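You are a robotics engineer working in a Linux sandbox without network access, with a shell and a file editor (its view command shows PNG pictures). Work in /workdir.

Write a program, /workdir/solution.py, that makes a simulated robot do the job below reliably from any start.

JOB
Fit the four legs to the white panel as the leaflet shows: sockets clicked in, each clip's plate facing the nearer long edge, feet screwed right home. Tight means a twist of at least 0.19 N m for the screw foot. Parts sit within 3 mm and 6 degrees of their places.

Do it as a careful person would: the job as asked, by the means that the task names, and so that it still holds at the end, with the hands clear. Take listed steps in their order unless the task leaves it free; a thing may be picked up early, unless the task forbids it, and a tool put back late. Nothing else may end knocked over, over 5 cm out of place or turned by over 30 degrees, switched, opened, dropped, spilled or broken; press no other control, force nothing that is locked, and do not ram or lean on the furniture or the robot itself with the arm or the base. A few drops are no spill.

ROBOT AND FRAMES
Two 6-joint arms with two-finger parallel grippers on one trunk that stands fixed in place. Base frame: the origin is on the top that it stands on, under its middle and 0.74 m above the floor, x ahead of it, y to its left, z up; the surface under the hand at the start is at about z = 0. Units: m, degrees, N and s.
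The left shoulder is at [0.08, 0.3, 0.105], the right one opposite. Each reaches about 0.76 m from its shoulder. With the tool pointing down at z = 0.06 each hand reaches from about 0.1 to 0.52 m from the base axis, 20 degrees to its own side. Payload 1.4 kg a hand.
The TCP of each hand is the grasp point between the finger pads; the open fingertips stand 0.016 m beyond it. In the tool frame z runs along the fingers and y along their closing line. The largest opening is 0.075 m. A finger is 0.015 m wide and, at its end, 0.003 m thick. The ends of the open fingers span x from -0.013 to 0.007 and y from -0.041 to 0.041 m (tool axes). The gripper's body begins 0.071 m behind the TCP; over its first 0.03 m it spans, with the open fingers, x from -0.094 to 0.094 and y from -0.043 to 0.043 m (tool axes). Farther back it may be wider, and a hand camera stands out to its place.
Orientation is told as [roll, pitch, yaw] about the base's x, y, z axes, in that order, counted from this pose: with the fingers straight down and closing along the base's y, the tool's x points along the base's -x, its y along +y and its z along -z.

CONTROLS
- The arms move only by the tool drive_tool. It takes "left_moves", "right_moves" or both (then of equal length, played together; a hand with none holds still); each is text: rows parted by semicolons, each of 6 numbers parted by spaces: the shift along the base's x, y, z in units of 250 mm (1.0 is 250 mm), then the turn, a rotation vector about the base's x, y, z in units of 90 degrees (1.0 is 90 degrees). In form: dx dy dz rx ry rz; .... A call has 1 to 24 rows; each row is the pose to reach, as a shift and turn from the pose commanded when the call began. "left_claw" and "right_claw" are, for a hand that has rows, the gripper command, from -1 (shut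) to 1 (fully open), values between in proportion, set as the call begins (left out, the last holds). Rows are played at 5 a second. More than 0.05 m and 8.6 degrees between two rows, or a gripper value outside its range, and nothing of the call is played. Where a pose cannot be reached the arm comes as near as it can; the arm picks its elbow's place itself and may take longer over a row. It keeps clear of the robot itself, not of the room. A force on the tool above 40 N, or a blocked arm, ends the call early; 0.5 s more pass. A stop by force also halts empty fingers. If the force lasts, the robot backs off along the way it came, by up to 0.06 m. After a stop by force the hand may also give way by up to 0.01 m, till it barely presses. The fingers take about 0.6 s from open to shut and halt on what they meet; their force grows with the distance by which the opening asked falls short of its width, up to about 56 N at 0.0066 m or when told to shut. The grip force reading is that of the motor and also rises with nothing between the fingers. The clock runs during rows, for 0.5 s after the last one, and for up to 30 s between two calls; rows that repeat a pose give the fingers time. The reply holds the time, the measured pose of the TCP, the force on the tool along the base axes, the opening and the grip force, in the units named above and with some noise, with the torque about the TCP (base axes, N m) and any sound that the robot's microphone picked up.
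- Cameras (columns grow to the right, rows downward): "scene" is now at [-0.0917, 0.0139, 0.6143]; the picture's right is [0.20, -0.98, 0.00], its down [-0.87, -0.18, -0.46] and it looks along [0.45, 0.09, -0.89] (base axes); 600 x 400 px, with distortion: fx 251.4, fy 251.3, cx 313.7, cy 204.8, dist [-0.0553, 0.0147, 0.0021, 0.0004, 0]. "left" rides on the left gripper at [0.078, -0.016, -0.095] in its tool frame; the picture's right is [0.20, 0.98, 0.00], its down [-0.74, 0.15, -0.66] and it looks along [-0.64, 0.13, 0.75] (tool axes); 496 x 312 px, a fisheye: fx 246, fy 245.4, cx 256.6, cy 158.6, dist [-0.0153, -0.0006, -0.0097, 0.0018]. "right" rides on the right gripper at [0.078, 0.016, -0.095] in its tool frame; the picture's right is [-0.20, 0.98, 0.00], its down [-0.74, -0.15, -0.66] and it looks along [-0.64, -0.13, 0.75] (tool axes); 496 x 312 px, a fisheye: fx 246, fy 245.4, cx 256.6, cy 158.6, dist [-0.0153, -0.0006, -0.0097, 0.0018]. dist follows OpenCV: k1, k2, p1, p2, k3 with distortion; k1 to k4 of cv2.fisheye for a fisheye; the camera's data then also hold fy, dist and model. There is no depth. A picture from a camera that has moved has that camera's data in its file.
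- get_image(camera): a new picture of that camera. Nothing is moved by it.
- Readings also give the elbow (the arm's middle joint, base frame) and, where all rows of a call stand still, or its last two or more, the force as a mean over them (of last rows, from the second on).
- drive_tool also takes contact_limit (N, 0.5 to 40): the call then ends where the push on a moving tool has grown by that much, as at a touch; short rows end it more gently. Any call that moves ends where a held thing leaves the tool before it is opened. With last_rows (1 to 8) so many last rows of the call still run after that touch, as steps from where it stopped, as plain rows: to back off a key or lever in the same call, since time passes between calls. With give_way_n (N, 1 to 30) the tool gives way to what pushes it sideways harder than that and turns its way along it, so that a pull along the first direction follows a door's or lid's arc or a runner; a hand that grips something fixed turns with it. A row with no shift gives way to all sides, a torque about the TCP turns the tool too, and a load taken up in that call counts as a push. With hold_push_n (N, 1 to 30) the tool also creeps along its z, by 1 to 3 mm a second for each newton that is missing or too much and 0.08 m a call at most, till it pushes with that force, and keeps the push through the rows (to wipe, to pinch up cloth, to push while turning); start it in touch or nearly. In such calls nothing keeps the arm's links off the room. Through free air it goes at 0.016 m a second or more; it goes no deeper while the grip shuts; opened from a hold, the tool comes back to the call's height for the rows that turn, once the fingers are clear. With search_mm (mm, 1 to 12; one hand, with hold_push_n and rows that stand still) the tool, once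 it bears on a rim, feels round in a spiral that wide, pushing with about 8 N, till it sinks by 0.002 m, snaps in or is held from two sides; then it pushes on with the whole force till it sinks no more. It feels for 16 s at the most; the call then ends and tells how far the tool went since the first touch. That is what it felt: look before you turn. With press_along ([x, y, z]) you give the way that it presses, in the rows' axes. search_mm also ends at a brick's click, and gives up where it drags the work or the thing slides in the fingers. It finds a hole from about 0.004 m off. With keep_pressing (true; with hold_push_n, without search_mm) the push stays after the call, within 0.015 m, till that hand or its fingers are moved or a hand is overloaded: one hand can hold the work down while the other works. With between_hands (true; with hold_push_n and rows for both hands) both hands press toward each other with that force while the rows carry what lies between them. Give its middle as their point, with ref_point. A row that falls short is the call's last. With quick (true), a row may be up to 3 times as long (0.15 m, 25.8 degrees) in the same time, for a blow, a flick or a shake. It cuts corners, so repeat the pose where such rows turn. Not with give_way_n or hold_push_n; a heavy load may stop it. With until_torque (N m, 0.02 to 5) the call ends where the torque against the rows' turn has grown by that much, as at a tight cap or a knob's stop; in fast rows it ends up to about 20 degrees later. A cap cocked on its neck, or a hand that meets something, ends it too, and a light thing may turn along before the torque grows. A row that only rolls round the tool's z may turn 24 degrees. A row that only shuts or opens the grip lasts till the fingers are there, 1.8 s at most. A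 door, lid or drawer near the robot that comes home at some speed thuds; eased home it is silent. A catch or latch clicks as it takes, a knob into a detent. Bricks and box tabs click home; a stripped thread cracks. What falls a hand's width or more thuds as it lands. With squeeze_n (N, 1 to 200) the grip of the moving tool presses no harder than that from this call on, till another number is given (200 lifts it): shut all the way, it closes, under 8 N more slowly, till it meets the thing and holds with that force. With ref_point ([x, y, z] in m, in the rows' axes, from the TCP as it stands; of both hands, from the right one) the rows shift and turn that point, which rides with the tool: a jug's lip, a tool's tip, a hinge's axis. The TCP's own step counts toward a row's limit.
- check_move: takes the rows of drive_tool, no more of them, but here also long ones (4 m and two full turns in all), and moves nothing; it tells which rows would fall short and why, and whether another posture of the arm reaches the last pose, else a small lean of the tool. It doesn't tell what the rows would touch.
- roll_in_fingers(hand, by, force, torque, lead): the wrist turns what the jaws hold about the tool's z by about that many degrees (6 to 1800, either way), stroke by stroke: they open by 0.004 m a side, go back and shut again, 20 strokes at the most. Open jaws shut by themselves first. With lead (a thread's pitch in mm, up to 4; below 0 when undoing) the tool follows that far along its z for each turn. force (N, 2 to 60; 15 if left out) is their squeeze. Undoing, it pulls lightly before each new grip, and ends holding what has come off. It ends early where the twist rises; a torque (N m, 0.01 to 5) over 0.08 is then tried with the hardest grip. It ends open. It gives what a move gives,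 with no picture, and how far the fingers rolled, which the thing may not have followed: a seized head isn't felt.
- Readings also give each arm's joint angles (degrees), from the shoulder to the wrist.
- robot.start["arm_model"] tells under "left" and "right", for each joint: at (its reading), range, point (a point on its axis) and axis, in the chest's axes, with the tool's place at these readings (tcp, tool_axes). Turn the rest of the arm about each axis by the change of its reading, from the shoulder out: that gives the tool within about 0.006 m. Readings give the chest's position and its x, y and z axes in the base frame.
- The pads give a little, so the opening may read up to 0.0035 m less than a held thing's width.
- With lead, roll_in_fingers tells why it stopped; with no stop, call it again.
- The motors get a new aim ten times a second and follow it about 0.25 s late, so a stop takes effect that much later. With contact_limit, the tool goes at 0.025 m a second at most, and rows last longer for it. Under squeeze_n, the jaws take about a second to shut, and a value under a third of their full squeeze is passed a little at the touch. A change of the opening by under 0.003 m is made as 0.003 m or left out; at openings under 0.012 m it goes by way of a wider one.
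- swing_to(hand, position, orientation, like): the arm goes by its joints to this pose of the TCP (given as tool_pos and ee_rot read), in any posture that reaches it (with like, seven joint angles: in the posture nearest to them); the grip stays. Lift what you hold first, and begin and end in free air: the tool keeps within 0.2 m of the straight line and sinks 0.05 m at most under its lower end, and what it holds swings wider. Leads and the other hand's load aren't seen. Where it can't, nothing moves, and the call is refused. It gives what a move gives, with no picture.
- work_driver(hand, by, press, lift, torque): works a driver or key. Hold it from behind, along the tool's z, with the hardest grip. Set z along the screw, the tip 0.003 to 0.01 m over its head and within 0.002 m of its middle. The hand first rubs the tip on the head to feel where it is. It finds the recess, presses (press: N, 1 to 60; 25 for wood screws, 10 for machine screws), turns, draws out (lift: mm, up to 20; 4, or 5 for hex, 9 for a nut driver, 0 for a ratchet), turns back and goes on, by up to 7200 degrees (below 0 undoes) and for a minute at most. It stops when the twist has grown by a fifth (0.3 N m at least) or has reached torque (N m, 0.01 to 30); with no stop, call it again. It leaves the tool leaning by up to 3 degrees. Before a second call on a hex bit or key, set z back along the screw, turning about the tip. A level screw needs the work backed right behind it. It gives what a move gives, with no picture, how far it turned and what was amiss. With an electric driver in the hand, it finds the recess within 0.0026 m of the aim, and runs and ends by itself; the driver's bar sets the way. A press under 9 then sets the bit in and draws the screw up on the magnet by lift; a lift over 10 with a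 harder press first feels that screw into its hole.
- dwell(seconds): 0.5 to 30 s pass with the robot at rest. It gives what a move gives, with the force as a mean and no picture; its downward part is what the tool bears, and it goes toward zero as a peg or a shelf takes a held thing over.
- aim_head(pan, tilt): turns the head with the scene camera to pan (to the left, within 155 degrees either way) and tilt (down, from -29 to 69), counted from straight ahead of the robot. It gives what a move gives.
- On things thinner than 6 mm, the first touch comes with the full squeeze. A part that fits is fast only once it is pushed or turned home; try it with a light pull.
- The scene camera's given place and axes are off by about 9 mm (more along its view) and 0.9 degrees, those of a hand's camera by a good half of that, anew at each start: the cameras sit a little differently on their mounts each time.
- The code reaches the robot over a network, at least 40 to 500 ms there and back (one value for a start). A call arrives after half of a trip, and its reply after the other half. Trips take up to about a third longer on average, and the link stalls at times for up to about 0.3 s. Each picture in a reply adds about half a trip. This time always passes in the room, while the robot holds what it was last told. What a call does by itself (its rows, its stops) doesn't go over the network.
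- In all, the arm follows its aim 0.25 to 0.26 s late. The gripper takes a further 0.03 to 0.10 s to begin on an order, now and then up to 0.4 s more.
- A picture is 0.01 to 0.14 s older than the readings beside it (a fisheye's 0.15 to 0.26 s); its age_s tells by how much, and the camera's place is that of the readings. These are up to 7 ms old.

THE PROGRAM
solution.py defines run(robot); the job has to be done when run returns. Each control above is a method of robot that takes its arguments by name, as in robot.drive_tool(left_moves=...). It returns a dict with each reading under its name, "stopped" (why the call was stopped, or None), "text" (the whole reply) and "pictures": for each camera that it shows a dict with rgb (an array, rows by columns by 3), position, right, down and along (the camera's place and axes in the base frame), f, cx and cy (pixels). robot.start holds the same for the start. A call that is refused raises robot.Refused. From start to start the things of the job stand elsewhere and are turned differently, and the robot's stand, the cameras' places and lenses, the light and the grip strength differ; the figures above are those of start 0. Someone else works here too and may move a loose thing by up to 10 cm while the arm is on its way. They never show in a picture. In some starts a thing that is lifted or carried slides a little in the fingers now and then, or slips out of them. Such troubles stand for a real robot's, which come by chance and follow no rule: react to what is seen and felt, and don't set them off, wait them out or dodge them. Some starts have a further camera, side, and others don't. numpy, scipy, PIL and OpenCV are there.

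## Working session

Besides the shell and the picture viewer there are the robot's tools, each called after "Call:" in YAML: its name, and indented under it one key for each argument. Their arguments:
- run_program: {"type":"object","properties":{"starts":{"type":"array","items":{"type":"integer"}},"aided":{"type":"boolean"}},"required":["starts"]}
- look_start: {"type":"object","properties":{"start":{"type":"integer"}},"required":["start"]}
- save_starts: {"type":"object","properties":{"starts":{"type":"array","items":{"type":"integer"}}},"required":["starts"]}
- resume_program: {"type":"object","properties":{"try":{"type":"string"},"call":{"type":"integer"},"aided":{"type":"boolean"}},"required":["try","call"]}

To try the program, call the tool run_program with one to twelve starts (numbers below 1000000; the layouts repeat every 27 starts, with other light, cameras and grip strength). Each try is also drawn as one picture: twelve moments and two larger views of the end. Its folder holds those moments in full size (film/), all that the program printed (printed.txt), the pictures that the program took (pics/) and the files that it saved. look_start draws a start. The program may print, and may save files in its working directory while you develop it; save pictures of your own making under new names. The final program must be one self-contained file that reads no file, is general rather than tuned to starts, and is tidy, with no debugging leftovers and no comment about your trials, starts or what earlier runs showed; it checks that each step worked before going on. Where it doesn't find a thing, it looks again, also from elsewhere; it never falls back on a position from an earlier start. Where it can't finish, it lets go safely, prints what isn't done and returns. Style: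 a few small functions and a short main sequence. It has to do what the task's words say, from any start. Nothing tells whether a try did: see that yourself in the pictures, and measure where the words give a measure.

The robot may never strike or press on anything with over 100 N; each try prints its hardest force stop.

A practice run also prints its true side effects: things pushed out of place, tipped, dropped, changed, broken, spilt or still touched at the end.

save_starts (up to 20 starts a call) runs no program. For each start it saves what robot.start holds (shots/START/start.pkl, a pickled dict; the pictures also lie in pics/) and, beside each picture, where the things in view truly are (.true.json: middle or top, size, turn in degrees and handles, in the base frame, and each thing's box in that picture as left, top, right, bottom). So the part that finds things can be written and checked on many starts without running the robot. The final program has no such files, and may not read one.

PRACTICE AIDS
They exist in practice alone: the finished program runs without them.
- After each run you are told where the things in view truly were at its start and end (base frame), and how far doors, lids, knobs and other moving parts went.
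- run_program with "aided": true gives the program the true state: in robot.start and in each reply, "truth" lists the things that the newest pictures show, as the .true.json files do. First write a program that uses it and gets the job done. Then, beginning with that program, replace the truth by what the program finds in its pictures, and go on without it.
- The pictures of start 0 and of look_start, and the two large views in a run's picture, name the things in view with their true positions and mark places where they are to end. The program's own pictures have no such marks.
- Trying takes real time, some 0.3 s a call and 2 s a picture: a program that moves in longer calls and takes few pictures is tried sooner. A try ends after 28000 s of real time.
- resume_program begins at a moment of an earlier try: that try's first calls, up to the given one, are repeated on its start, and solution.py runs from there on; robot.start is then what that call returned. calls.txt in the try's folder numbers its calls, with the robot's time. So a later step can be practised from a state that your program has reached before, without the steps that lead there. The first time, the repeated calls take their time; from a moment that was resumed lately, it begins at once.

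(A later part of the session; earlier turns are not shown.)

```bash
cd /workdir && cat src/a_geom.py src/b_view.py src/c_arm.py src/d_room.py
```

```text
"""Fits four legs (socket, tube, plinth clip and screw foot) to the white panel."""
import copy

import cv2
import numpy as np
from scipy import ndimage
from scipy.spatial.transform import Rotation


class Failed(Exception):
    """A step that could not be done."""


# ---------------------------------------------------------------- poses (4 x 4, metres and degrees)

def shift(x=0., y=0., z=0.):
    """The pose that shifts; arrays give a stack of poses."""
    pose = np.tile(np.eye(4), np.broadcast(x, y, z).shape + (1, 1))
    pose[..., 0, 3], pose[..., 1, 3], pose[..., 2, 3] = x, y, z
    return pose


def turn(x=0., y=0., z=0.):
    """The pose that turns by a rotation vector; arrays give a stack of poses."""
    vector = np.stack(np.broadcast_arrays(x, y, z), -1)
    pose = np.tile(np.eye(4), vector.shape[:-1] + (1, 1))
    matrices = Rotation.from_rotvec(vector.reshape(-1, 3), degrees=True).as_matrix()
    pose[..., :3, :3] = matrices.reshape(vector.shape[:-1] + (3, 3))
    return pose


def place(pose):
    return pose[..., :3, 3]


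def apply(pose, points):
    return np.asarray(points) @ pose[..., :3, :3].swapaxes(-1, -2) + pose[..., None, :3, 3]


def turn_between(a, b):
    """The rotation vector, in the base's axes, that leads from pose a to pose b."""
    return Rotation.from_matrix(b[..., :3, :3] @ a[..., :3, :3].swapaxes(-1, -2)).as_rotvec(degrees=True)


def yaw_of(pose):
    return np.degrees(np.arctan2(pose[..., 1, 0], pose[..., 0, 0]))


def norm(vectors):
    return np.linalg.norm(vectors, axis=-1)


def circle(radius, z=0., count=24, start=0, end=360):
    angles = np.radians(np.linspace(start, end, count, endpoint=False))
    return np.stack(np.broadcast_arrays(radius * np.cos(angles), radius * np.sin(angles), z), -1)


def lattice(*axes):
    return np.stack(np.meshgrid(*axes, indexing='ij'), -1).reshape(-1, len(axes))


def solve(residuals, x, rounds=4):
    """Gauss-Newton that discounts outliers. Unknowns and residuals are in units of their expected size."""
    for _ in range(rounds):
        r = residuals(x)
        slopes = np.array([(residuals(x + step) - r) / 1e-3 for step in 1e-3 * np.eye(len(x))])
        weighted = slopes / (1 + (r / 2) ** 2)
        x = x - np.linalg.solve(weighted @ slopes.T + np.eye(len(x)), weighted @ r + x)
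    return x


inv = np.linalg.inv

# ---------------------------------------------------------------- the arms' geometry

FINGERS_DOWN = turn(y=180)
SHOULDERS = {'left': np.array([0.06, 0.3, 0.105]), 'right': np.array([0.06, -0.3, 0.105])}
JOINT_RANGE = np.array([[-146, -88, 2, -88, -88, -118], [146, 118, 175, 88, 88, 118]])
LINKS = [shift(x=0.02), shift(z=0.264), shift(-0.06, 0, 0.245), shift(z=0.074), shift(), shift(0.044, 0, 0.1663)]


def link_poses(side, joints):
    """The poses at the ends of the six links; the last is the tool's."""
    pose, poses = shift(*SHOULDERS[side]), []
    for angle, axis, link in zip(np.moveaxis(joints, -1, 0), 'zyyyxz', LINKS):
        pose = pose @ turn(**{axis: angle}) @ link
        poses.append(pose)
    return poses


def tool_at(side, joints):
    return link_poses(side, joints)[-1]


def joints_for(side, tool):
    """The joint angles for a pose of the tool, or nan where the arm is too short."""
    x, y, z = np.moveaxis(place(tool @ inv(LINKS[-1])) - SHOULDERS[side], -1, 0)
    swing = np.degrees(np.arctan2(y, x))
    wrist = (turn(z=-swing) @ tool)[..., :3, :3]
    pitch = np.arctan2(wrist[..., 0, 2], wrist[..., 2, 2]) % (2 * np.pi)
    x, z = np.hypot(x, y) - 0.02 - 0.074 * np.sin(pitch), z - 0.074 * np.cos(pitch)
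    upper, lower = 0.264, np.hypot(0.06, 0.245)
    cosine = (x * x + z * z - upper ** 2 - lower ** 2) / (2 * upper * lower)
    bend = np.arccos(np.where(abs(cosine) <= 1, cosine, np.nan))
    shoulder = np.arctan2(x, z) - np.arctan2(lower * np.sin(bend), upper + lower * np.cos(bend))
    elbow = bend + np.arctan2(0.06, 0.245)
    return np.degrees(np.stack([np.radians(swing), shoulder, elbow, pitch - shoulder - elbow,
                                -np.arcsin(wrist[..., 1, 2].clip(-1, 1)),
                                np.arctan2(wrist[..., 1, 0], wrist[..., 1, 1])], -1))


def joint_room(joints):
    """Degrees left to the nearest end of a joint's range."""
    return np.nan_to_num(np.minimum(joints - JOINT_RANGE[0], JOINT_RANGE[1] - joints).min(-1), nan=-99)


# ---------------------------------------------------------------- pictures

RED, BLUE = 0, 2


def sample(image, pixels):
    return ndimage.map_coordinates(image, [pixels[..., 1], pixels[..., 0]], order=1, mode='nearest')


def given_pose(picture):
    pose = shift(*picture['position'])
    pose[:3, :3] = np.transpose([picture['right'], picture['down'], picture['along']])
    return pose


class View:
    """A picture with its lens, its pose and a map of the pixels that show the room."""

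    def __init__(self, picture, pose):
        self.lens, self.pose, self.over_wood = picture, pose, True
        self.rgb = cv2.GaussianBlur(picture['rgb'].astype(np.float32), (0, 0), 0.7)
        rows, columns = np.indices(self.rgb.shape[:2])
        self.free = np.zeros(rows.shape, np.uint8)
        self.free[3:-3, 3:-3] = 1
        if picture['model'] == 'fisheye':
            self.free[np.hypot(columns - picture['cx'], rows - picture['cy']) > 1.03 * picture['f']] = 0

    def project(self, points, pose=None):
        x, y, z = np.moveaxis(apply(inv(self.pose if pose is None else pose), points), -1, 0)
        k, radius = self.lens['dist'], np.hypot(x, y) + 1e-9
        if self.lens['model'] == 'fisheye':
            angle = np.minimum(np.arctan2(radius, z), 1.4)
            scale = angle * np.polyval([k[3], k[2], k[1], k[0], 1], angle ** 2) / radius
            x, y = x * scale, y * scale
        else:
            z = np.maximum(z, radius / 5)
            x, y, r2 = x / z, y / z, (radius / z) ** 2
            scale = np.polyval([k[4], k[1], k[0], 1], r2) + 2 * (k[2] * y + k[3] * x)
            x, y = x * scale + k[3] * r2, y * scale + k[2] * r2
        return np.stack([self.lens['cx'] + self.lens['f'] * x, self.lens['cy'] + self.lens['fy'] * y], -1)

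    def shows(self, pixels):
        return sample(self.free, pixels) > 0

    def hide(self, points, margin=3):
        """Rules out the pixels of a convex body."""
        hull = cv2.convexHull(np.int32(self.project(points).round()))
        cv2.fillConvexPoly(self.free, hull, 0)
        cv2.polylines(self.free, [hull], True, 0, 2 * margin)

    def rise(self, dark, light, channel):
        """The rise in brightness from some pixels to others, and their mean brightness."""
        if channel is None:
            (red, _), (blue, level) = self.rise(dark, light, RED), self.rise(dark, light, BLUE)
            return np.hypot(red, blue), level
        dark, light = sample(self.rgb[..., channel], dark), sample(self.rgb[..., channel], light)
        return light - dark, (light + dark) / 2

    def edges(self, points, outwards, along, reach, channel):
        """Seeks a rise in a channel (None: any change) across an outline: gives pixels, normals and rises."""
        pixels = self.project(points)
        tangents = self.project(points + 1e-4 * along) - pixels
        normals = tangents[:, ::-1] * [1, -1] / (norm(tangents)[:, None] + 1e-12)
        normals *= np.sign(((self.project(points + 1e-4 * outwards) - pixels) * normals).sum(1))[:, None]
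        steps = np.arange(-reach - 1, reach + 1.1, 0.5)
        across = pixels[:, None] + steps[:, None] * normals[:, None]
        rises = self.rise(across[:, :-2], across[:, 2:], channel)[0]
        best = rises[:, 1:-1].argmax(1) + 1
        before, peak, after = (rises[np.arange(len(best)), best + k] for k in (-1, 0, 1))
        offsets = steps[best + 1] + 0.25 * np.clip((before - after) / (before - 2 * peak + after - 1e-6), -2, 2)
        found = pixels + offsets[:, None] * normals
        sure = self.shows(pixels) & self.shows(found) & (peak >= np.maximum(before, after))
        return found, normals, peak * sure


# ---------------------------------------------------------------- the arms

OPEN = 0.075
FINGER = [(0.016, -0.001, 0.003), (0, -0.015, 0.005), (-0.02, -0.035, 0.011), (-0.04, -0.06, 0.018),
          (-0.055, -0.095, 0.026), (-0.085, -0.095, 0.028)]  # cross sections: z, back edge, thickness
STIFFNESS = np.array([80, 80, 80, 10, 10, 10])  # N m per radian
FRICTION = np.array([0.2, 0.35, 0.5, 0.3, 0.3, 0.3])  # how far each joint trails its aim
BACKLASH = np.array([0.14, 0.01, 0.01, 0.02, 0.05, 0.05])  # play that the readings do not show


def box(xs, ys, zs):
    return lattice(xs, ys, zs)


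def hand_blocks(width):
    """The fingers and their slide as convex blocks in the tool's frame."""
    blocks = [box([-0.095, 0.007], [-0.045, 0.045], [-0.085, -0.07])]
    for side in (-1, 1):
        cuts = [box([back, 0.007], side * (width / 2 + np.array([0, thick])), [z]) for z, back, thick in FINGER]
        blocks += [np.vstack(pair) for pair in zip(cuts, cuts[1:])]
    return blocks


def gravity_load(joints):
    """The torque that the arm's own weight puts on each joint."""
    shoulder, elbow, wrist = np.moveaxis(np.sin(np.radians(np.cumsum(joints[..., 1:4], -1) - [0, 14, 0])), -1, 0)
    loads = np.cumsum([1.6 * wrist, 5.1 * elbow, 8.4 * shoulder], 0)[::-1]
    return np.stack([0 * wrist, *loads, 0 * wrist, 0 * wrist], -1)


class Arm:
    """One arm. Its poses are true ones: the readings corrected by the calibration."""

    def __init__(self, robot, side):
        self.robot, self.side, self.sign = robot, side, np.sign(SHOULDERS[side][1])
        self.offsets, self.sag, self.play = np.zeros((3, 6))
        self.base = self.mount = np.eye(4)
        self.joints = self.aim = self.held = None
        self.clicks = 0
        self.read(robot.start, anew=True)

    def read(self, reply, anew=False):
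        """Takes in a reply; anew tells that the robot has changed the aim by itself."""
        reading = shift(*reply[self.side + '_tool_pos'])
        reading[:3, :3] = Rotation.from_euler('xyz', reply[self.side + '_ee_rot'], degrees=True).as_matrix()
        joints = joints_for(self.side, reading @ FINGERS_DOWN)
        if self.joints is not None:
            self.play = np.clip(self.play + joints - self.joints, -BACKLASH, BACKLASH)
        self.joints, self.reply = joints, reply
        self.aim = joints if anew or reply['stopped'] else self.aim
        self.width = reply[self.side + '_grip_width']
        self.force, self.torque = (np.array(reply[self.side + name]) for name in ('_wrist_force', '_torque'))
        heard = ' '.join(line for line in reply['text'].splitlines() if line.startswith('heard'))
        self.clicks += ('snap' in heard) - ('pop' in heard)
        return reply

    def links(self, joints):
        return [self.base @ link for link in link_poses(self.side, joints + self.offsets + self.sag * gravity_load(joints))]

    def true_tool(self, joints):
        return self.links(joints)[-1]

    @property
    def tool(self):
        return self.true_tool(self.joints - self.play)

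    def readings_for(self, tool):
        joints = joints_for(self.side, inv(self.base) @ tool) - self.offsets
        return joints - self.sag * gravity_load(joints - self.sag * gravity_load(joints))

    def drive(self, aims, width=None, **options):
        """One call through the given joint aims; tells whether it got to the end."""
        start, poses = tool_at(self.side, self.aim), tool_at(self.side, np.array(aims))
        rows = np.hstack([(place(poses) - place(start)) / 0.25, turn_between(start, poses) / 90])
        options[self.side + '_moves'] = '; '.join(' '.join('%.6f' % value for value in row) for row in rows)
        if width is not None:
            options[self.side + '_claw'] = float(np.clip(2 * width / OPEN - 1, -1, 1))
        self.aim = aims[-1]
        reply = self.read(self.robot.drive_tool(**options))
        if 'out of reach' in reply['text']:  # the robot's aim is then unknown, until a swing to where it stands
            self.read(self.robot.swing_to(hand=self.side, position=list(reply[self.side + '_tool_pos']),
                                          orientation=list(reply[self.side + '_ee_rot'])), anew=True)
            return False
        return not reply['stopped']

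    def follow(self, path, step=0.04):
        """Goes through a list of joint angles; tells whether it got to the end."""
        corners = np.vstack([self.aim, path])
        if joint_room(corners[1:]).min() < -0.5:
            raise Failed('a pose is out of the %s arm\'s reach' % self.side)
        fine = np.vstack([np.linspace(a, b, 40) for a, b in zip(corners, corners[1:])])
        poses = tool_at(self.side, fine)
        steps = np.maximum(norm(np.diff(place(poses), axis=0)) / step, norm(turn_between(poses[:-1], poses[1:])) / 7)
        way = np.r_[0, np.cumsum(steps)]
        marks = np.linspace(0, way[-1], int(way[-1]) + 2)[1:]
        aims = np.transpose([np.interp(marks, way, column) for column in fine.T])
        return all(self.drive(aims[first:first + 24]) for first in range(0, len(aims), 24))

    def step_to(self, tool):
        """A short move that allows for the joints' friction."""
        error = self.readings_for(tool) - (self.joints - self.play)
        way = np.sign(error) * (abs(error) > 0.06)
        return self.follow([self.aim + way * (abs(error) + np.maximum(0, 0.6 * FRICTION - way * (self.aim - self.joints)))])

    def slide_to(self, tool, step=0.012):
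        """Goes straight to a pose, step by step; tells whether nothing held it up."""
        start, way, turned = self.tool, place(tool) - place(self.tool), turn_between(self.tool, tool)
        for part in np.linspace(0, 1, 2 + int(max(norm(way) / step, norm(turned) / 4)))[1:]:
            pose = turn(*part * turned) @ start
            pose[:3, 3] = place(start) + part * way
            if not self.step_to(pose) or (place(pose) - place(self.tool)) @ way > (0.004 + step / 5) * norm(way):
                return False
        return True

    def settle(self, tool, within=0.0007, tries=6):
        for _ in range(tries):
            if norm(place(self.tool) - place(tool)) < within and norm(turn_between(self.tool, tool)) < 1:
                break
            self.step_to(tool)

    def lead(self, joints, point, force, moment=0):
        """How far the aims must lead the joints for a force at a point, and a moment."""
        links = self.links(joints)
        pivots = [SHOULDERS[self.side]] + [place(link) for link in links]
        return np.degrees(np.stack([(link[..., :3, axis] * (np.cross(point - pivot, force) + moment)).sum(-1)
                                    for link, pivot, axis in zip(links, pivots, (2, 1, 1, 1, 0, 2))], -1) / STIFFNESS)

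    def push(self, force):
        """Presses the held part down from where it stands."""
        return self.follow([self.joints + self.lead(self.joints, place(self.tool @ self.held.pose), [0, 0, -force])], 0.008)

    def grip(self, width, squeeze=200):
        self.drive([self.aim], width, squeeze_n=squeeze)

    def look(self):
        """A view from the hand's camera, with the fingers ruled out."""
        self.drive([self.aim])
        picture = self.robot.get_image(camera=self.side)['pictures'][self.side]
        view = View(picture, None)
        view.joints = self.joints - self.play
        view.on_tool = inv(tool_at(self.side, self.joints)) @ given_pose(picture)
        view.width = self.width
        return self.locate(view)

    def camera_pose(self, view):
        return self.true_tool(view.joints) @ view.on_tool @ self.mount

    def locate(self, view, margin=3):
        view.pose, view.tool = self.camera_pose(view), self.true_tool(view.joints)
        for block in hand_blocks(view.width):
            view.hide(apply(view.tool, block), margin)
        return view


# ---------------------------------------------------------------- keeping clear of things

def block(x, y, top, half_x=0., half_y=0., radius=0., yaw=0.):
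    """An obstacle: an upright box with rounded corners that stands on the table."""
    return [x, y, top, half_x, half_y, radius, np.radians(yaw)]


def gaps(points, blocks):
    """The distance from each point to the nearest obstacle; below 0 inside."""
    x, y, z = np.moveaxis(np.asarray(points, np.float32), -1, 0)
    nearest = z
    for x0, y0, top, half_x, half_y, radius, yaw in np.array(blocks, np.float32):
        a = abs((x - x0) * np.cos(yaw) + (y - y0) * np.sin(yaw)) - half_x
        b = abs((y - y0) * np.cos(yaw) - (x - x0) * np.sin(yaw)) - half_y
        aside, above = np.sqrt(a.clip(0) ** 2 + b.clip(0) ** 2) - radius, z - top
        nearest = np.minimum(nearest, np.sqrt(aside.clip(0) ** 2 + above.clip(0) ** 2)
                             + np.maximum(aside, above).clip(None, 0))
    return nearest


def balls(start, end, radius, count):
    return np.c_[np.linspace(start, end, count), np.full(count, radius)]


def finger_balls(width):
    """The fingers as balls (x, y, z, radius) in the tool's frame."""
    rows = []
    for side in (-1, 1):
        for z, back, thick in FINGER[:5]:
            y, count = side * (width + thick) / 2, 2 + int((0.007 - back) / 0.02)
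            rows.append(balls([0.007 - thick / 2, y, z], [back + thick / 2, y, z], thick / 2, count))
    return np.vstack(rows)


def body_balls(side):
    """The rest of the hand, with its camera."""
    camera = [0.08, -0.016 * np.sign(SHOULDERS[side][1]), -0.1]
    return np.vstack([balls([x, -0.032, -0.084], [x, 0.032, -0.084], 0.014, 4) for x in (-0.005, -0.03, -0.058, -0.083)]
                     + [balls([-0.044, 0, -0.11], [-0.044, 0, -0.2], 0.036, 4),
                        balls([0.01, 0, -0.107], camera, 0.01, 4), balls(camera, camera, 0.022, 1)])


ARM_BALLS = {1: balls([0, 0, -0.1], [0, 0, 0], 0.05, 2), 2: balls([0, 0, -0.2], [0, 0, 0], 0.04, 5),
             3: balls([0, 0, 0], [-0.06, 0, 0], 0.038, 3)}  # by link
STANDS = [block(0, 0, 0.7, radius=0.045)] + [block(x, y, top, *size) for x, y, _ in SHOULDERS.values()
                                             for top, size in ((0.14, (0.015, 0.01, 0.035)), (0.02, (0.036, 0.1)))]
RACK_TOP = 0.026
RACKS = block(0.3, 0.1, RACK_TOP + 0.001, 1, 1)  # they look like the table, so they are taken to be everywhere


def ball_gaps(poses, shape, blocks):
    return (gaps(apply(poses, shape[:, :3]), blocks) - shape[:, 3]).min(-1)


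def self_gap(arm, joints, width):
    """How far the hand stays from where the robot would stop it, to keep it off its own body."""
    links, (x, y, _) = link_poses(arm.side, joints), SHOULDERS[arm.side]
    finger = np.array([[0, 0.002, 0.004, 0.061], [-0.009, 0.006, -0.058, 0.077], [-0.074, 0.006, -0.063, 0.078]])
    finger[:, 1] += width / 2
    hand = np.vstack([finger, finger * [1, -1, 1, 1], [0.087, -0.018 * arm.sign, -0.112, 0.069],
                      [-0.045, 0, -0.188, 0.089], [-0.031, 0, -0.067, 0.103]])
    points = apply(links[-1], hand[:, :3])
    upper_arm = np.moveaxis(apply(links[1], [[0, 0, -0.264], [-0.036, 0, 0]])[..., None, :], -3, 0)
    stand, pole = np.array([[[x, y - 0.072, 0.035], [x, y + 0.072, 0.035]], [[0.02, 0, 0], [-0.17, 0, 0.5]]])
    nearest = np.inf
    for (start, end), slack in (upper_arm, 0), (stand, 0.006), (pole, 0):
        part = (((points - start) * (end - start)).sum(-1) / norm(end - start) ** 2).clip(0, 1)
        nearest = np.minimum(nearest, norm(points - start - part[..., None] * (end - start)) + slack)
    return (nearest - hand[:, 3]).min(-1)


def clearance(arm, joints, blocks, width=OPEN, load=None):
    """How far the arm, and the balls of its load, stay from the obstacles."""
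    links = arm.links(joints)
    fingers = np.vstack([finger_balls(width)] + ([] if load is None else [load]))
    return np.min([self_gap(arm, joints, width), ball_gaps(links[-1], fingers, blocks + STANDS),
                   ball_gaps(links[-1], body_balls(arm.side), blocks + STANDS + [RACKS])]
                  + [ball_gaps(links[k], link, blocks + STANDS[:1]) for k, link in ARM_BALLS.items()], 0)


def plan_way(arm, goal, blocks, load=None):
    """Joint angles that lead to the goal through free air, by up to three random points between."""
    start, random = arm.joints, np.random.default_rng(0)
    parts = np.linspace(0, 1, 17)[:, None]
    ends = clearance(arm, np.array([start, goal]), blocks, arm.width, load)
    for vias, count in (0, 1), (1, 150), (2, 300), (2, 600), (3, 600):
        between = np.linspace(start, goal, vias + 2)[1:-1] if vias != 2 else np.array([start, goal])
        lifts = random.normal([0, -8, 15, -25, 0, 0], [10, 12, 15, 15, 12, 12], (count, vias, 6))
        between = np.clip(between + lifts * random.uniform(0.3, 1.5, (count, vias, 1)), *(JOINT_RANGE + [[4], [-4]]))
        ways = np.concatenate([np.tile(start, (count, 1, 1)), between, np.tile(goal, (count, 1, 1))], 1)
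        ways = ways[np.argsort((abs(np.diff(ways, axis=1)) @ [2, 2, 2, 1, 1, 0.5]).sum(1))]
        for group in np.array_split(ways, count // 25 + 1):
            steps = (group[:, :-1, None] * (1 - parts) + group[:, 1:, None] * parts).reshape(len(group), -1, 6)
            tips = place(tool_at(arm.side, steps))
            wanted = np.min([np.full(tips.shape[:2], 0.025), ends[0] - 0.002 + 0.2 * norm(tips - tips[:, :1]),
                             ends[1] - 0.002 + 0.2 * norm(tips - tips[:, -1:])], 0)
            free = (clearance(arm, steps, blocks, arm.width, load) >= wanted).all(1)
            if free.any():
                return group[free.argmax(), 1:]
    raise Failed('no free way for the %s arm' % arm.side)
```

```bash
cd /workdir && cat src/e_cal.py src/f_parts.py src/g_grasp.py
```

```text
# ---------------------------------------------------------------- the panel, and calibration on it

PANEL_TOP, PANEL_HALF = 0.018, (0.12, 0.15)
HOLES = np.array([[0.07, -0.1, 0], [0.07, 0.1, 0], [-0.07, -0.1, 0], [-0.07, 0.1, 0]])
HOLE_RADIUS = 0.0073
CELL = 0.004
MAP = lattice(np.arange(-0.12, 0.72, CELL), np.arange(-0.68, 0.96, CELL)).reshape(210, -1, 2)


def map_points(z):
    return np.dstack([MAP, np.full(MAP.shape[:2], z)]).reshape(-1, 3)


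def from_above(view, z):
    """The view's colours on a level map at height z, and the cells that it shows."""
    pixels = view.project(map_points(z)).reshape(MAP.shape).astype(np.float32)
    return cv2.remap(view.rgb, pixels, None, cv2.INTER_LINEAR), view.shows(pixels)


def head_view(robot, pan, tilt):
    robot.aim_head(pan=pan, tilt=tilt)
    picture = robot.get_image(camera='scene')['pictures']['scene']
    return View(picture, given_pose(picture))


def find_panel(view):
    """The rough pose of the white oblong with wood around it, or None."""
    rgb, seen = from_above(view, PANEL_TOP)
    blue = rgb[..., BLUE] / (rgb[..., RED] + 1)
    wood = np.median(blue[seen & (MAP[..., 0] > 0) & (MAP[..., 0] < 0.45) & (abs(MAP[..., 1]) < 0.5)])
    white = np.float32(seen & (blue > 1.35 * wood) & (rgb[..., RED] > 0.6 * np.median(rgb[seen][:, RED])))
    cells = np.c_[lattice(*[np.arange(-50, 51) * CELL] * 2), np.zeros(101 ** 2)]
    fits = []
    for yaw in range(-20, 21, 2):
        beyond = (abs(apply(turn(z=-yaw), cells)[:, :2]) - PANEL_HALF).max(1).reshape(101, 101)
        inside, around = (beyond < 0) & (beyond > -0.03), (beyond > 0) & (beyond < 0.025)
        score = cv2.filter2D(white, -1, inside / inside.sum() - around / around.sum(), borderType=cv2.BORDER_CONSTANT)
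        fits.append((score.max(), yaw, *MAP.reshape(-1, 2)[score.argmax()]))
    score, yaw, x, y = max(fits)
    return shift(x, y, PANEL_TOP) @ turn(z=yaw) if score > 0.5 else None


def panel_outline(panel, eye):
    """Points on the holes' rims and the panel's edges, with the ways to the white side and along them."""
    rim = circle(1, count=16)
    points, inwards = [hole + HOLE_RADIUS * rim for hole in HOLES], [rim] * 4
    for axis, sign in (0, 1), (0, -1), (1, 1), (1, -1):
        out, along = sign * np.eye(3)[axis], np.eye(3)[1 - axis]
        steps = np.linspace(0.03, PANEL_HALF[1 - axis] - 0.01, 10)
        if axis == 1 or (place(inv(panel) @ eye) - PANEL_HALF[axis] * out) @ out < 0:  # the long sides are white too
            points.append(PANEL_HALF[axis] * out + np.r_[steps, -steps][:, None] * along)
            inwards.append(np.tile(-out, (20, 1)))
    return np.vstack(points), np.vstack(inwards), np.cross(np.vstack(inwards), [0, 0, 1])


def panel_edges(view, panel, reach):
    """Measures the panel's outline: points in its frame, the pixels where they show and the normals there."""
    points, inwards, along = panel_outline(panel, view.pose)
    rotation = panel[:3, :3].T
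    found, normals, rise = view.edges(apply(panel, points), inwards @ rotation, along @ rotation, reach, BLUE)
    return points[rise > 8], found[rise > 8], normals[rise > 8]


def panel_holes(view, panel, reach):
    """As panel_edges, for the holes' middles alone, which can be told from much farther off."""
    blue = view.rgb[..., BLUE]
    around = cv2.morphologyEx(blue, cv2.MORPH_CLOSE, cv2.getStructuringElement(cv2.MORPH_ELLIPSE, (29, 29)))
    _, labels, stats, middles = cv2.connectedComponentsWithStats(np.uint8(blue < 0.72 * around))
    spots = [np.full(2, -999.)]
    for k, (_, _, width, height, area) in enumerate(stats):
        if 12 < area < 600 and area > 0.55 * width * height:
            ring = sample(blue, middles[k] + circle(max(width, height) / 2 + 4)[:, :2])
            if ring.std() < 0.08 * ring.mean() and ring.mean() > np.percentile(blue, 60):
                spots.append(middles[k])
    spots, expected = np.array(spots), view.project(apply(panel, HOLES))
    slides = (spots[:, None] - expected).reshape(-1, 2)
    misses = norm(expected[:, None] + slides[:, None, None] - spots)
    best = np.argmin(misses.min(2).clip(0, 15).sum(1) + 10 * (norm(slides) / reach) ** 2)
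    met = misses[best].min(1) < 15
    met &= met.sum() >= 3
    found = spots[misses[best].argmin(1)[met]]
    return np.repeat(HOLES[met], 2, 0), np.repeat(found, 2, 0), np.tile(np.eye(2), (met.sum(), 1))


def fingertips(arm, views):
    """The tips of the open fingers in the tool's frame, and their pixels: what stays dark in all views."""
    tips = np.array([[0.005, side * (OPEN / 2 + 0.0014), 0.015] for side in (-1, 1)])
    still, pixels = np.percentile([view.rgb[..., RED] for view in views], 70, axis=0).astype(np.float32), []
    for corner in np.int32(views[0].project(tips, views[0].on_tool)) - [45, 30]:
        patch = cv2.resize(still[corner[1]:corner[1] + 80, corner[0]:corner[0] + 90], None, fx=4, fy=4)
        labels = ndimage.label(patch < (np.percentile(patch[-20:], 10) + np.percentile(patch[:160], 60)) / 2)[0]
        rows, columns = np.nonzero(labels == np.bincount(labels[-1])[1:].argmax() + 1)
        pixels.append(corner + np.array([columns[rows < rows.min() + 8].mean(), rows.min() - 0.5]) / 4 - 0.375)
    return tips, np.array(pixels)


def calibration_postures(arm, panel, blocks, lens, count=9):
    """Postures, as unlike as may be, from which the hand's camera sees all four holes."""
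    bearing = np.degrees(np.arctan2(*(place(panel) - SHOULDERS[arm.side])[1::-1]))
    joints = np.random.default_rng(1).uniform([bearing - 60, -35, 30, 30, -40, -105], [bearing + 60, 50, 130, 84, 40, 105],
                                              (40000, 6))
    joints = joints[gravity_load(joints)[:, 1] > 1]  # with less load, the shoulder falls through its play
    cameras = tool_at(arm.side, joints) @ lens.on_tool
    pixels = lens.project(apply(panel, HOLES), cameras)
    roomy = ndimage.distance_transform_edt(lens.free) > 12
    good = sample(np.uint8(roomy), pixels).all(1) & (place(cameras)[:, 2] < 0.3)
    good &= norm(place(cameras) - place(panel)) < 0.42
    joints = joints[good]
    joints = joints[clearance(arm, joints, blocks) > 0.03]
    if len(joints) < count:
        raise Failed('the %s hand has no view of the panel' % arm.side)
    chosen = [np.argmin(norm(joints - arm.joints))]
    while len(chosen) < count:
        chosen.append(norm((joints[:, None] - joints[chosen]) / joints.std(0)).min(1).argmax())
    return sorted(joints[chosen], key=lambda q: q[5])


def calibrate(views, rough):
    """Fits each arm's joint offsets, sag and camera mount to its views of the panel; gives the panel's pose."""
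    tips = {arm: fingertips(arm, views[arm]) for arm in views}

    def adopt(x):
        for arm, own in zip(views, x[3:].reshape(-1, 20)):
            arm.offsets = own[:6] * [1.5, 0.7, 1, 2, 2, 3.5]
            arm.sag = np.r_[0, [0.03, 0.09, 0.15] + own[6:9] * [0.03, 0.06, 0.12], 0, 0]
            arm.mount = shift(*own[9:12] * 0.004) @ turn(*own[12:15] * 0.5)
            stand = shift(*SHOULDERS[arm.side])
            arm.base = stand @ shift(*own[15:18] * 0.003) @ turn(*own[18:] * 0.5 - [0, 0.5]) @ inv(stand)
        return shift(*x[:2] * 0.01) @ rough @ turn(z=x[2] * 2)

    def residuals(x):
        panel = adopt(x)
        misses = [((view.project(apply(panel, points), arm.camera_pose(view)) - found) * normals).sum(1) / noise
                  for arm, view, (points, found, normals) in marks]
        for arm, (points, found) in tips.items():
            view = views[arm][0]
            misses += [(view.project(points, view.on_tool @ arm.mount) - found).ravel() / 2] * 40
        return np.concatenate(misses)

    x = np.zeros(3 + 20 * len(views))
    for measure, reach, noise in (panel_holes, 40, 8), (panel_holes, 15, 2), (panel_edges, 4, 1), (panel_edges, 2, 1):
        panel = adopt(x)
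        marks = [(arm, view, measure(view, panel, reach)) for arm in views for view in views[arm]]
        x = solve(residuals, x)
        panel = adopt(x)
        for arm, view, _ in marks:
            view.pose = arm.camera_pose(view)
    misses = abs(residuals(x))
    DEBUG('cal', np.median(misses) * noise, len(misses), place(adopt(x)), x[2] * 2, x[3:].reshape(-1, 20).round(1), misses[-164:-156] * 2)
    if np.median(misses) > 1 or len(misses) < 50 * len(marks):
        raise Failed('the hands\' views of the panel do not agree')
    return adopt(x)


# ---------------------------------------------------------------- the parts and their outlines

# A part's frame has its origin in the middle of its lower end and z along its axis; a clip's plate faces +x.
PROFILES = {'socket': [[(0.007, 0), (0.007, 0.012)], [(0.0268, 0.0125), (0.0268, 0.016)], [(0.0196, 0.016), (0.0196, 0.04)]],
            'tube': [[(0.0158, 0), (0.0158, 0.095)]],
            'foot': [[(0.0105, 0), (0.0105, 0.024)], [(0.0256, 0.024), (0.0256, 0.0355), (0.023, 0.038)]]}  # convex pieces: (radius, z)
HEIGHT = {'panel': 0, 'socket': 0.04, 'tube': 0.095, 'clip': 0.018, 'foot': 0.038}
CLIP = [0.0165, 0.0205, 0.006, 0.0263, 0.030, 0.0218]
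RING = [0.0153]
MOUTH = {'socket': 0.017, 'tube': 0.0122}


def sides(corners, spacing=0.004):
    """Points along a line of corners, and its direction at each."""
    pairs = [(a + part * (b - a), (b - a) / norm(b - a)) for a, b in zip(corners, corners[1:])
             for count in [max(1, round(norm(b - a) / spacing))] for part in (np.arange(count) + 0.5) / count]
    return np.array(pairs).swapaxes(0, 1)


def silhouette(kind, eye):
    """The outline of a round part as seen from a point in its frame."""
    sight = ([0, 0, HEIGHT[kind] / 2] - eye) / norm([0, 0, HEIGHT[kind] / 2] - eye)
    across = np.linalg.svd([sight])[2][1:].T

    def flat(points):
        return np.float32((points - eye) @ across / ((points - eye) @ sight)[:, None])

    pieces = [np.vstack([circle(radius, z, 40) for radius, z in piece]) for piece in PROFILES[kind]]
    hulls = [piece[cv2.convexHull(flat(piece), returnPoints=False).ravel()] for piece in pieces]
    outline = []
    for hull in hulls:
        points, along = sides(np.vstack([hull, hull[:1]]))
        outwards = np.cross(along, points - eye)
        outwards *= np.sign(((points - hull.mean(0)) * outwards).sum(1))[:, None] / norm(outwards)[:, None]
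        others = [flat(other) for other in hulls if other is not hull]
        bare = [all(cv2.pointPolygonTest(other, spot, False) < 0 for other in others) for spot in flat(points).tolist()]
        outline.append(np.array([points, outwards, along])[:, bare])
    return np.concatenate(outline, 1)


def outline(kind, eye):
    """Points where a part shows an edge, the ways to its brighter side, and the ways along it."""
    top = HEIGHT[kind]
    if kind == 'panel':
        return panel_outline(np.eye(4), shift(*eye))
    if kind == 'clip':
        inner, outer, neck, back, front, half = CLIP
        corners = np.vstack([circle(inner, top, 14, 0, 158), circle(outer, top, 14, 147, 12),
                             [[x, y, top] for x, y in [(outer, neck), (back, neck), (back, half), (front, half), (front, 0)]]])
        points, along = sides(corners)
        half = np.array([points, np.cross(along, [0, 0, 1]), along])
        return np.concatenate([half, half * [1, -1, 1]], 1)
    edges = silhouette(kind, eye)
    if kind == 'foot':
        return edges
    rim = circle(1, 0, 24)
    mouth = np.array([MOUTH[kind] * rim + [0, 0, top], rim, np.cross(rim, [0, 0, 1])])
    if kind == 'tube':  # its top is a bright ring
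        ring = np.array([RING[0] * rim + [0, 0, top], -rim, np.cross(rim, [0, 0, 1])])
        edges = np.concatenate([edges[:, edges[0, :, 2] < top - 0.002], ring[:, rim @ eye > 0.03]], 1)
    return np.concatenate([edges, mouth], 1)


def outline_in(view, kind, pose):
    points, outwards, along = outline(kind, place(inv(pose) @ view.pose))
    return points, outwards @ pose[:3, :3].T, along @ pose[:3, :3].T


def channel_of(view, kind):
    """A clip is bluer than wood; against other things any change of colour has to do."""
    return {'panel': BLUE, 'clip': BLUE if view.over_wood else None}.get(kind, RED)


def contrast(views, kind, pose, slides, blur=2.5):
    """How well the views show the part's outline at the pose, for each of some slides of it."""
    total, count = 0, 0
    for view in views:
        points, outwards, _ = outline_in(view, kind, pose)
        points = apply(pose, points)
        pixels = view.project(points)
        normals = view.project(points + 1e-4 * outwards) - pixels
        normals *= blur / (norm(normals)[:, None] + 1e-12)
        pixels = view.project(points + slides[:, None])
        rise, level = view.rise(pixels - normals, pixels + normals, channel_of(view, kind))
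        seen = view.shows(pixels + normals) & view.shows(pixels - normals)
        total = total + (np.clip(rise / (level + 10) / (0.35 if kind == 'clip' else 0.6), -1, 1) * seen).sum(1)
        count = count + 0.7 * seen.sum(1) + 0.3 * len(points)
    return total / count


def refine(views, kind, pose, freedom, reaches=(6, 3, 2)):
    """Fits the part's outline to the edges in the views; freedom holds the expected shifts and turns."""
    middle = shift(z=HEIGHT[kind] / 2)
    free = np.nonzero(freedom)[0]

    def moved(x):
        change = np.zeros(6)
        change[free] = x[:len(free)] * np.array(freedom)[free]
        return shift(*change[:3]) @ pose @ middle @ turn(*change[3:]) @ inv(middle)

    def residuals(x):
        now, slips = moved(x), np.r_[x[len(free):], 0, 0].reshape(-1, 2) * 0.7
        return np.concatenate([((view.project(apply(now, points)) + slip - found) * normals).sum(1)
                               for slip, (view, points, found, normals) in zip(slips, marks)]) / (0.35 * reach)

    x = np.zeros(len(free) + 2 * len(views) - 2)  # all views but the last may be a little off
    for reach in reaches:
        marks, now, count = [], moved(x), 0
        for view in views:
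            points, outwards, along = outline_in(view, kind, now)
            found, normals, rise = view.edges(apply(now, points), outwards, along, reach + (view is not views[-1]),
                                              channel_of(view, kind))
            marks.append((view, points[rise > 4], found[rise > 4], normals[rise > 4]))
            count += 0.7 * view.shows(found).sum() + 0.3 * len(points)
        x = solve(residuals, x, 3)
    return moved(x), (1 / (1 + residuals(x) ** 2)).sum() / count


def find_part(views, kind, near, reach=0.02):
    """The pose of a part that lies near a point, and how much of its outline the views bear out."""
    steps = np.arange(-reach, reach + 1e-6, 0.0025 if kind == 'clip' else 0.004)
    slides = lattice(steps, steps, [0] if kind == 'clip' else [-0.008, 0, 0.008])
    turns = {'socket': [np.eye(4)] + [turn(*33 * way) for way in circle(1, count=8)],
             'clip': turn(z=np.arange(0, 360, 12))}.get(kind, [np.eye(4)])
    guesses = []
    for turned in turns:
        pose = shift(*near) @ turned @ shift(z=-HEIGHT[kind] / 2)
        scores = contrast(views, kind, pose, slides)
        guesses.append((scores.max(), shift(*slides[scores.argmax()]) @ pose))
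    guesses.sort(key=lambda guess: -guess[0])
    freedom = [0.005] * 3 + {'socket': [8, 8, 0], 'tube': [1, 1, 0], 'clip': [3, 3, 8], 'foot': [3, 3, 0]}[kind]
    return max((refine(views, kind, pose, freedom, (5, 4, 3, 2)) for _, pose in guesses[:3]), key=lambda fit: fit[1])


# ---------------------------------------------------------------- choosing a grasp

GRIP_WIDTH = {'socket': 0.039, 'tube': 0.032, 'clip': 0.041, 'foot': 0.051}
TIP_HEIGHT = {'socket': 0.023, 'tube': 0.075, 'clip': 0.006, 'foot': 0.028}  # of the fingertips on the part
LEANS = np.arange(-45, 66, 5)
SPINS = np.arange(0, 360, 10)
LIFT = 0.045
BACK = 0.05


class Part:
    def __init__(self, kind, pose):
        self.kind, self.pose = kind, pose

    @property
    def middle(self):
        return place(self.pose @ shift(z=HEIGHT[self.kind] / 2))

    def blocks(self):
        if self.kind == 'clip':
            x, y, top = place(self.pose @ shift(0.028, 0, 0.018))
            return [block(x, y, top, 0.002, 0.022, yaw=yaw_of(self.pose)),
                    block(*place(self.pose @ shift(z=0.018)), radius=0.021)]
        lean = np.hypot(*self.pose[:2, 2])
        return [block(*place(self.pose @ shift(z=z)) + [0, 0, lean * radius], radius=radius)
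                for piece in PROFILES[self.kind] for radius, z in piece[1:2]]

    def balls(self):
        ends = apply(self.pose, [[0, 0, min(0.016, HEIGHT[self.kind] / 2)], [0, 0, HEIGHT[self.kind] - 0.012]])
        return balls(*ends, {'clip': 0.034, 'tube': 0.018}.get(self.kind, 0.028), 5)

    def hide_in(self, view, lowest=0):
        for piece in PROFILES.get(self.kind, [[(0.036, 0), (0.036, 0.018)]]):
            view.hide(apply(self.pose, np.vstack([circle(radius, max(z, lowest)) for radius, z in piece])))


def grasps(kind):
    """Poses of the tool in a part's frame, by lean and by spin about its axis."""
    leans, spins = LEANS[:, None], SPINS[None]
    deeper = np.where(kind == 'tube', 0.01, 0.) + 0 * leans
    on_axis = shift(-0.002 + 0.004 * (leans < 0), 0, deeper - 0.015)
    return turn(z=spins) @ shift(z=TIP_HEIGHT[kind] + deeper) @ turn(y=-leans) @ FINGERS_DOWN @ on_axis


def opening(kind):
    return min(GRIP_WIDTH[kind] + 0.018, OPEN)


def backed(tool, by):
    return tool @ shift(z=-by)


def risks(arm, tools, blocks, width, push=0, slack=0):
    """How awkward it is to pass through each list of tool poses, and push at the first; inf where it cannot be done.
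    Slack takes so many degrees and millimetres off the margins."""
    joints = arm.readings_for(np.stack(tools))
    able = joint_room(joints).min(0) > 3 - slack
    risk = np.full(able.shape, np.inf)
    if able.any():
        joints = joints[:, able]
        pressing = joints[0] + arm.lead(joints[0], place(tools[0][able]), [0, 0, -push])
        room = np.minimum(joint_room(joints).min(0), joint_room(pressing) + 2)
        free = np.minimum(clearance(arm, joints, blocks, width).min(0), self_gap(arm, pressing, width - 0.018))
        awkward = (joints[0, :, 4] / 50) ** 2 + (joints[0, :, 5] / 100) ** 2 + (np.ptp(joints, axis=0).max(1) / 40) ** 4
        awkward += 2 * (gravity_load(joints[0])[:, 1] < 0.5) + (norm(pressing - joints[0]) / 20) ** 2
        awkward += 8 * np.exp(-free / 0.004) + 4 * np.exp(-room / 5)
        risk[able] = np.where((free > -0.001 * (1 + slack)) & (room > 3 - slack), awkward, np.inf)
    return risk


def grasp_risks(arm, kind, pose, blocks, lift=LIFT, back=BACK, push=0):
    """The risk of each grasp of a part at a pose, with the ways straight up and straight back from there."""
    tools = pose @ grasps(kind)
    aside = abs((SPINS + 90) % 180 - 90) * (kind == 'clip')  # the fingers must miss both a clip's plate and its gap
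    risk = np.full(tools.shape[:2], np.inf)
    tools = tools[:, aside <= 20]
    way = [tools, shift(z=lift / 2) @ tools, shift(z=lift) @ tools] + [backed(tools, back / k) for k in (1, 2) if back]
    risk[:, aside <= 20] = risks(arm, way, blocks, opening(kind), push)
    lowest = apply(pose @ grasps(kind), finger_balls(opening(kind))[:, :3])[..., 2].min(-1)
    dip = min(RACK_TOP, place(pose @ shift(z=TIP_HEIGHT[kind]))[2]) - lowest  # a low finger may meet a rack
    return risk + (aside / 25) ** 2 + ((LEANS[:, None] - 15) / 35) ** 2 + (dip.clip(0) / 0.006) ** 2


def paired(kind, pick, put):
    """The risks of picking a part up and putting it down; a round part may be put down at any spin."""
    return pick + (put if kind == 'clip' else put.min(1, keepdims=True))
```

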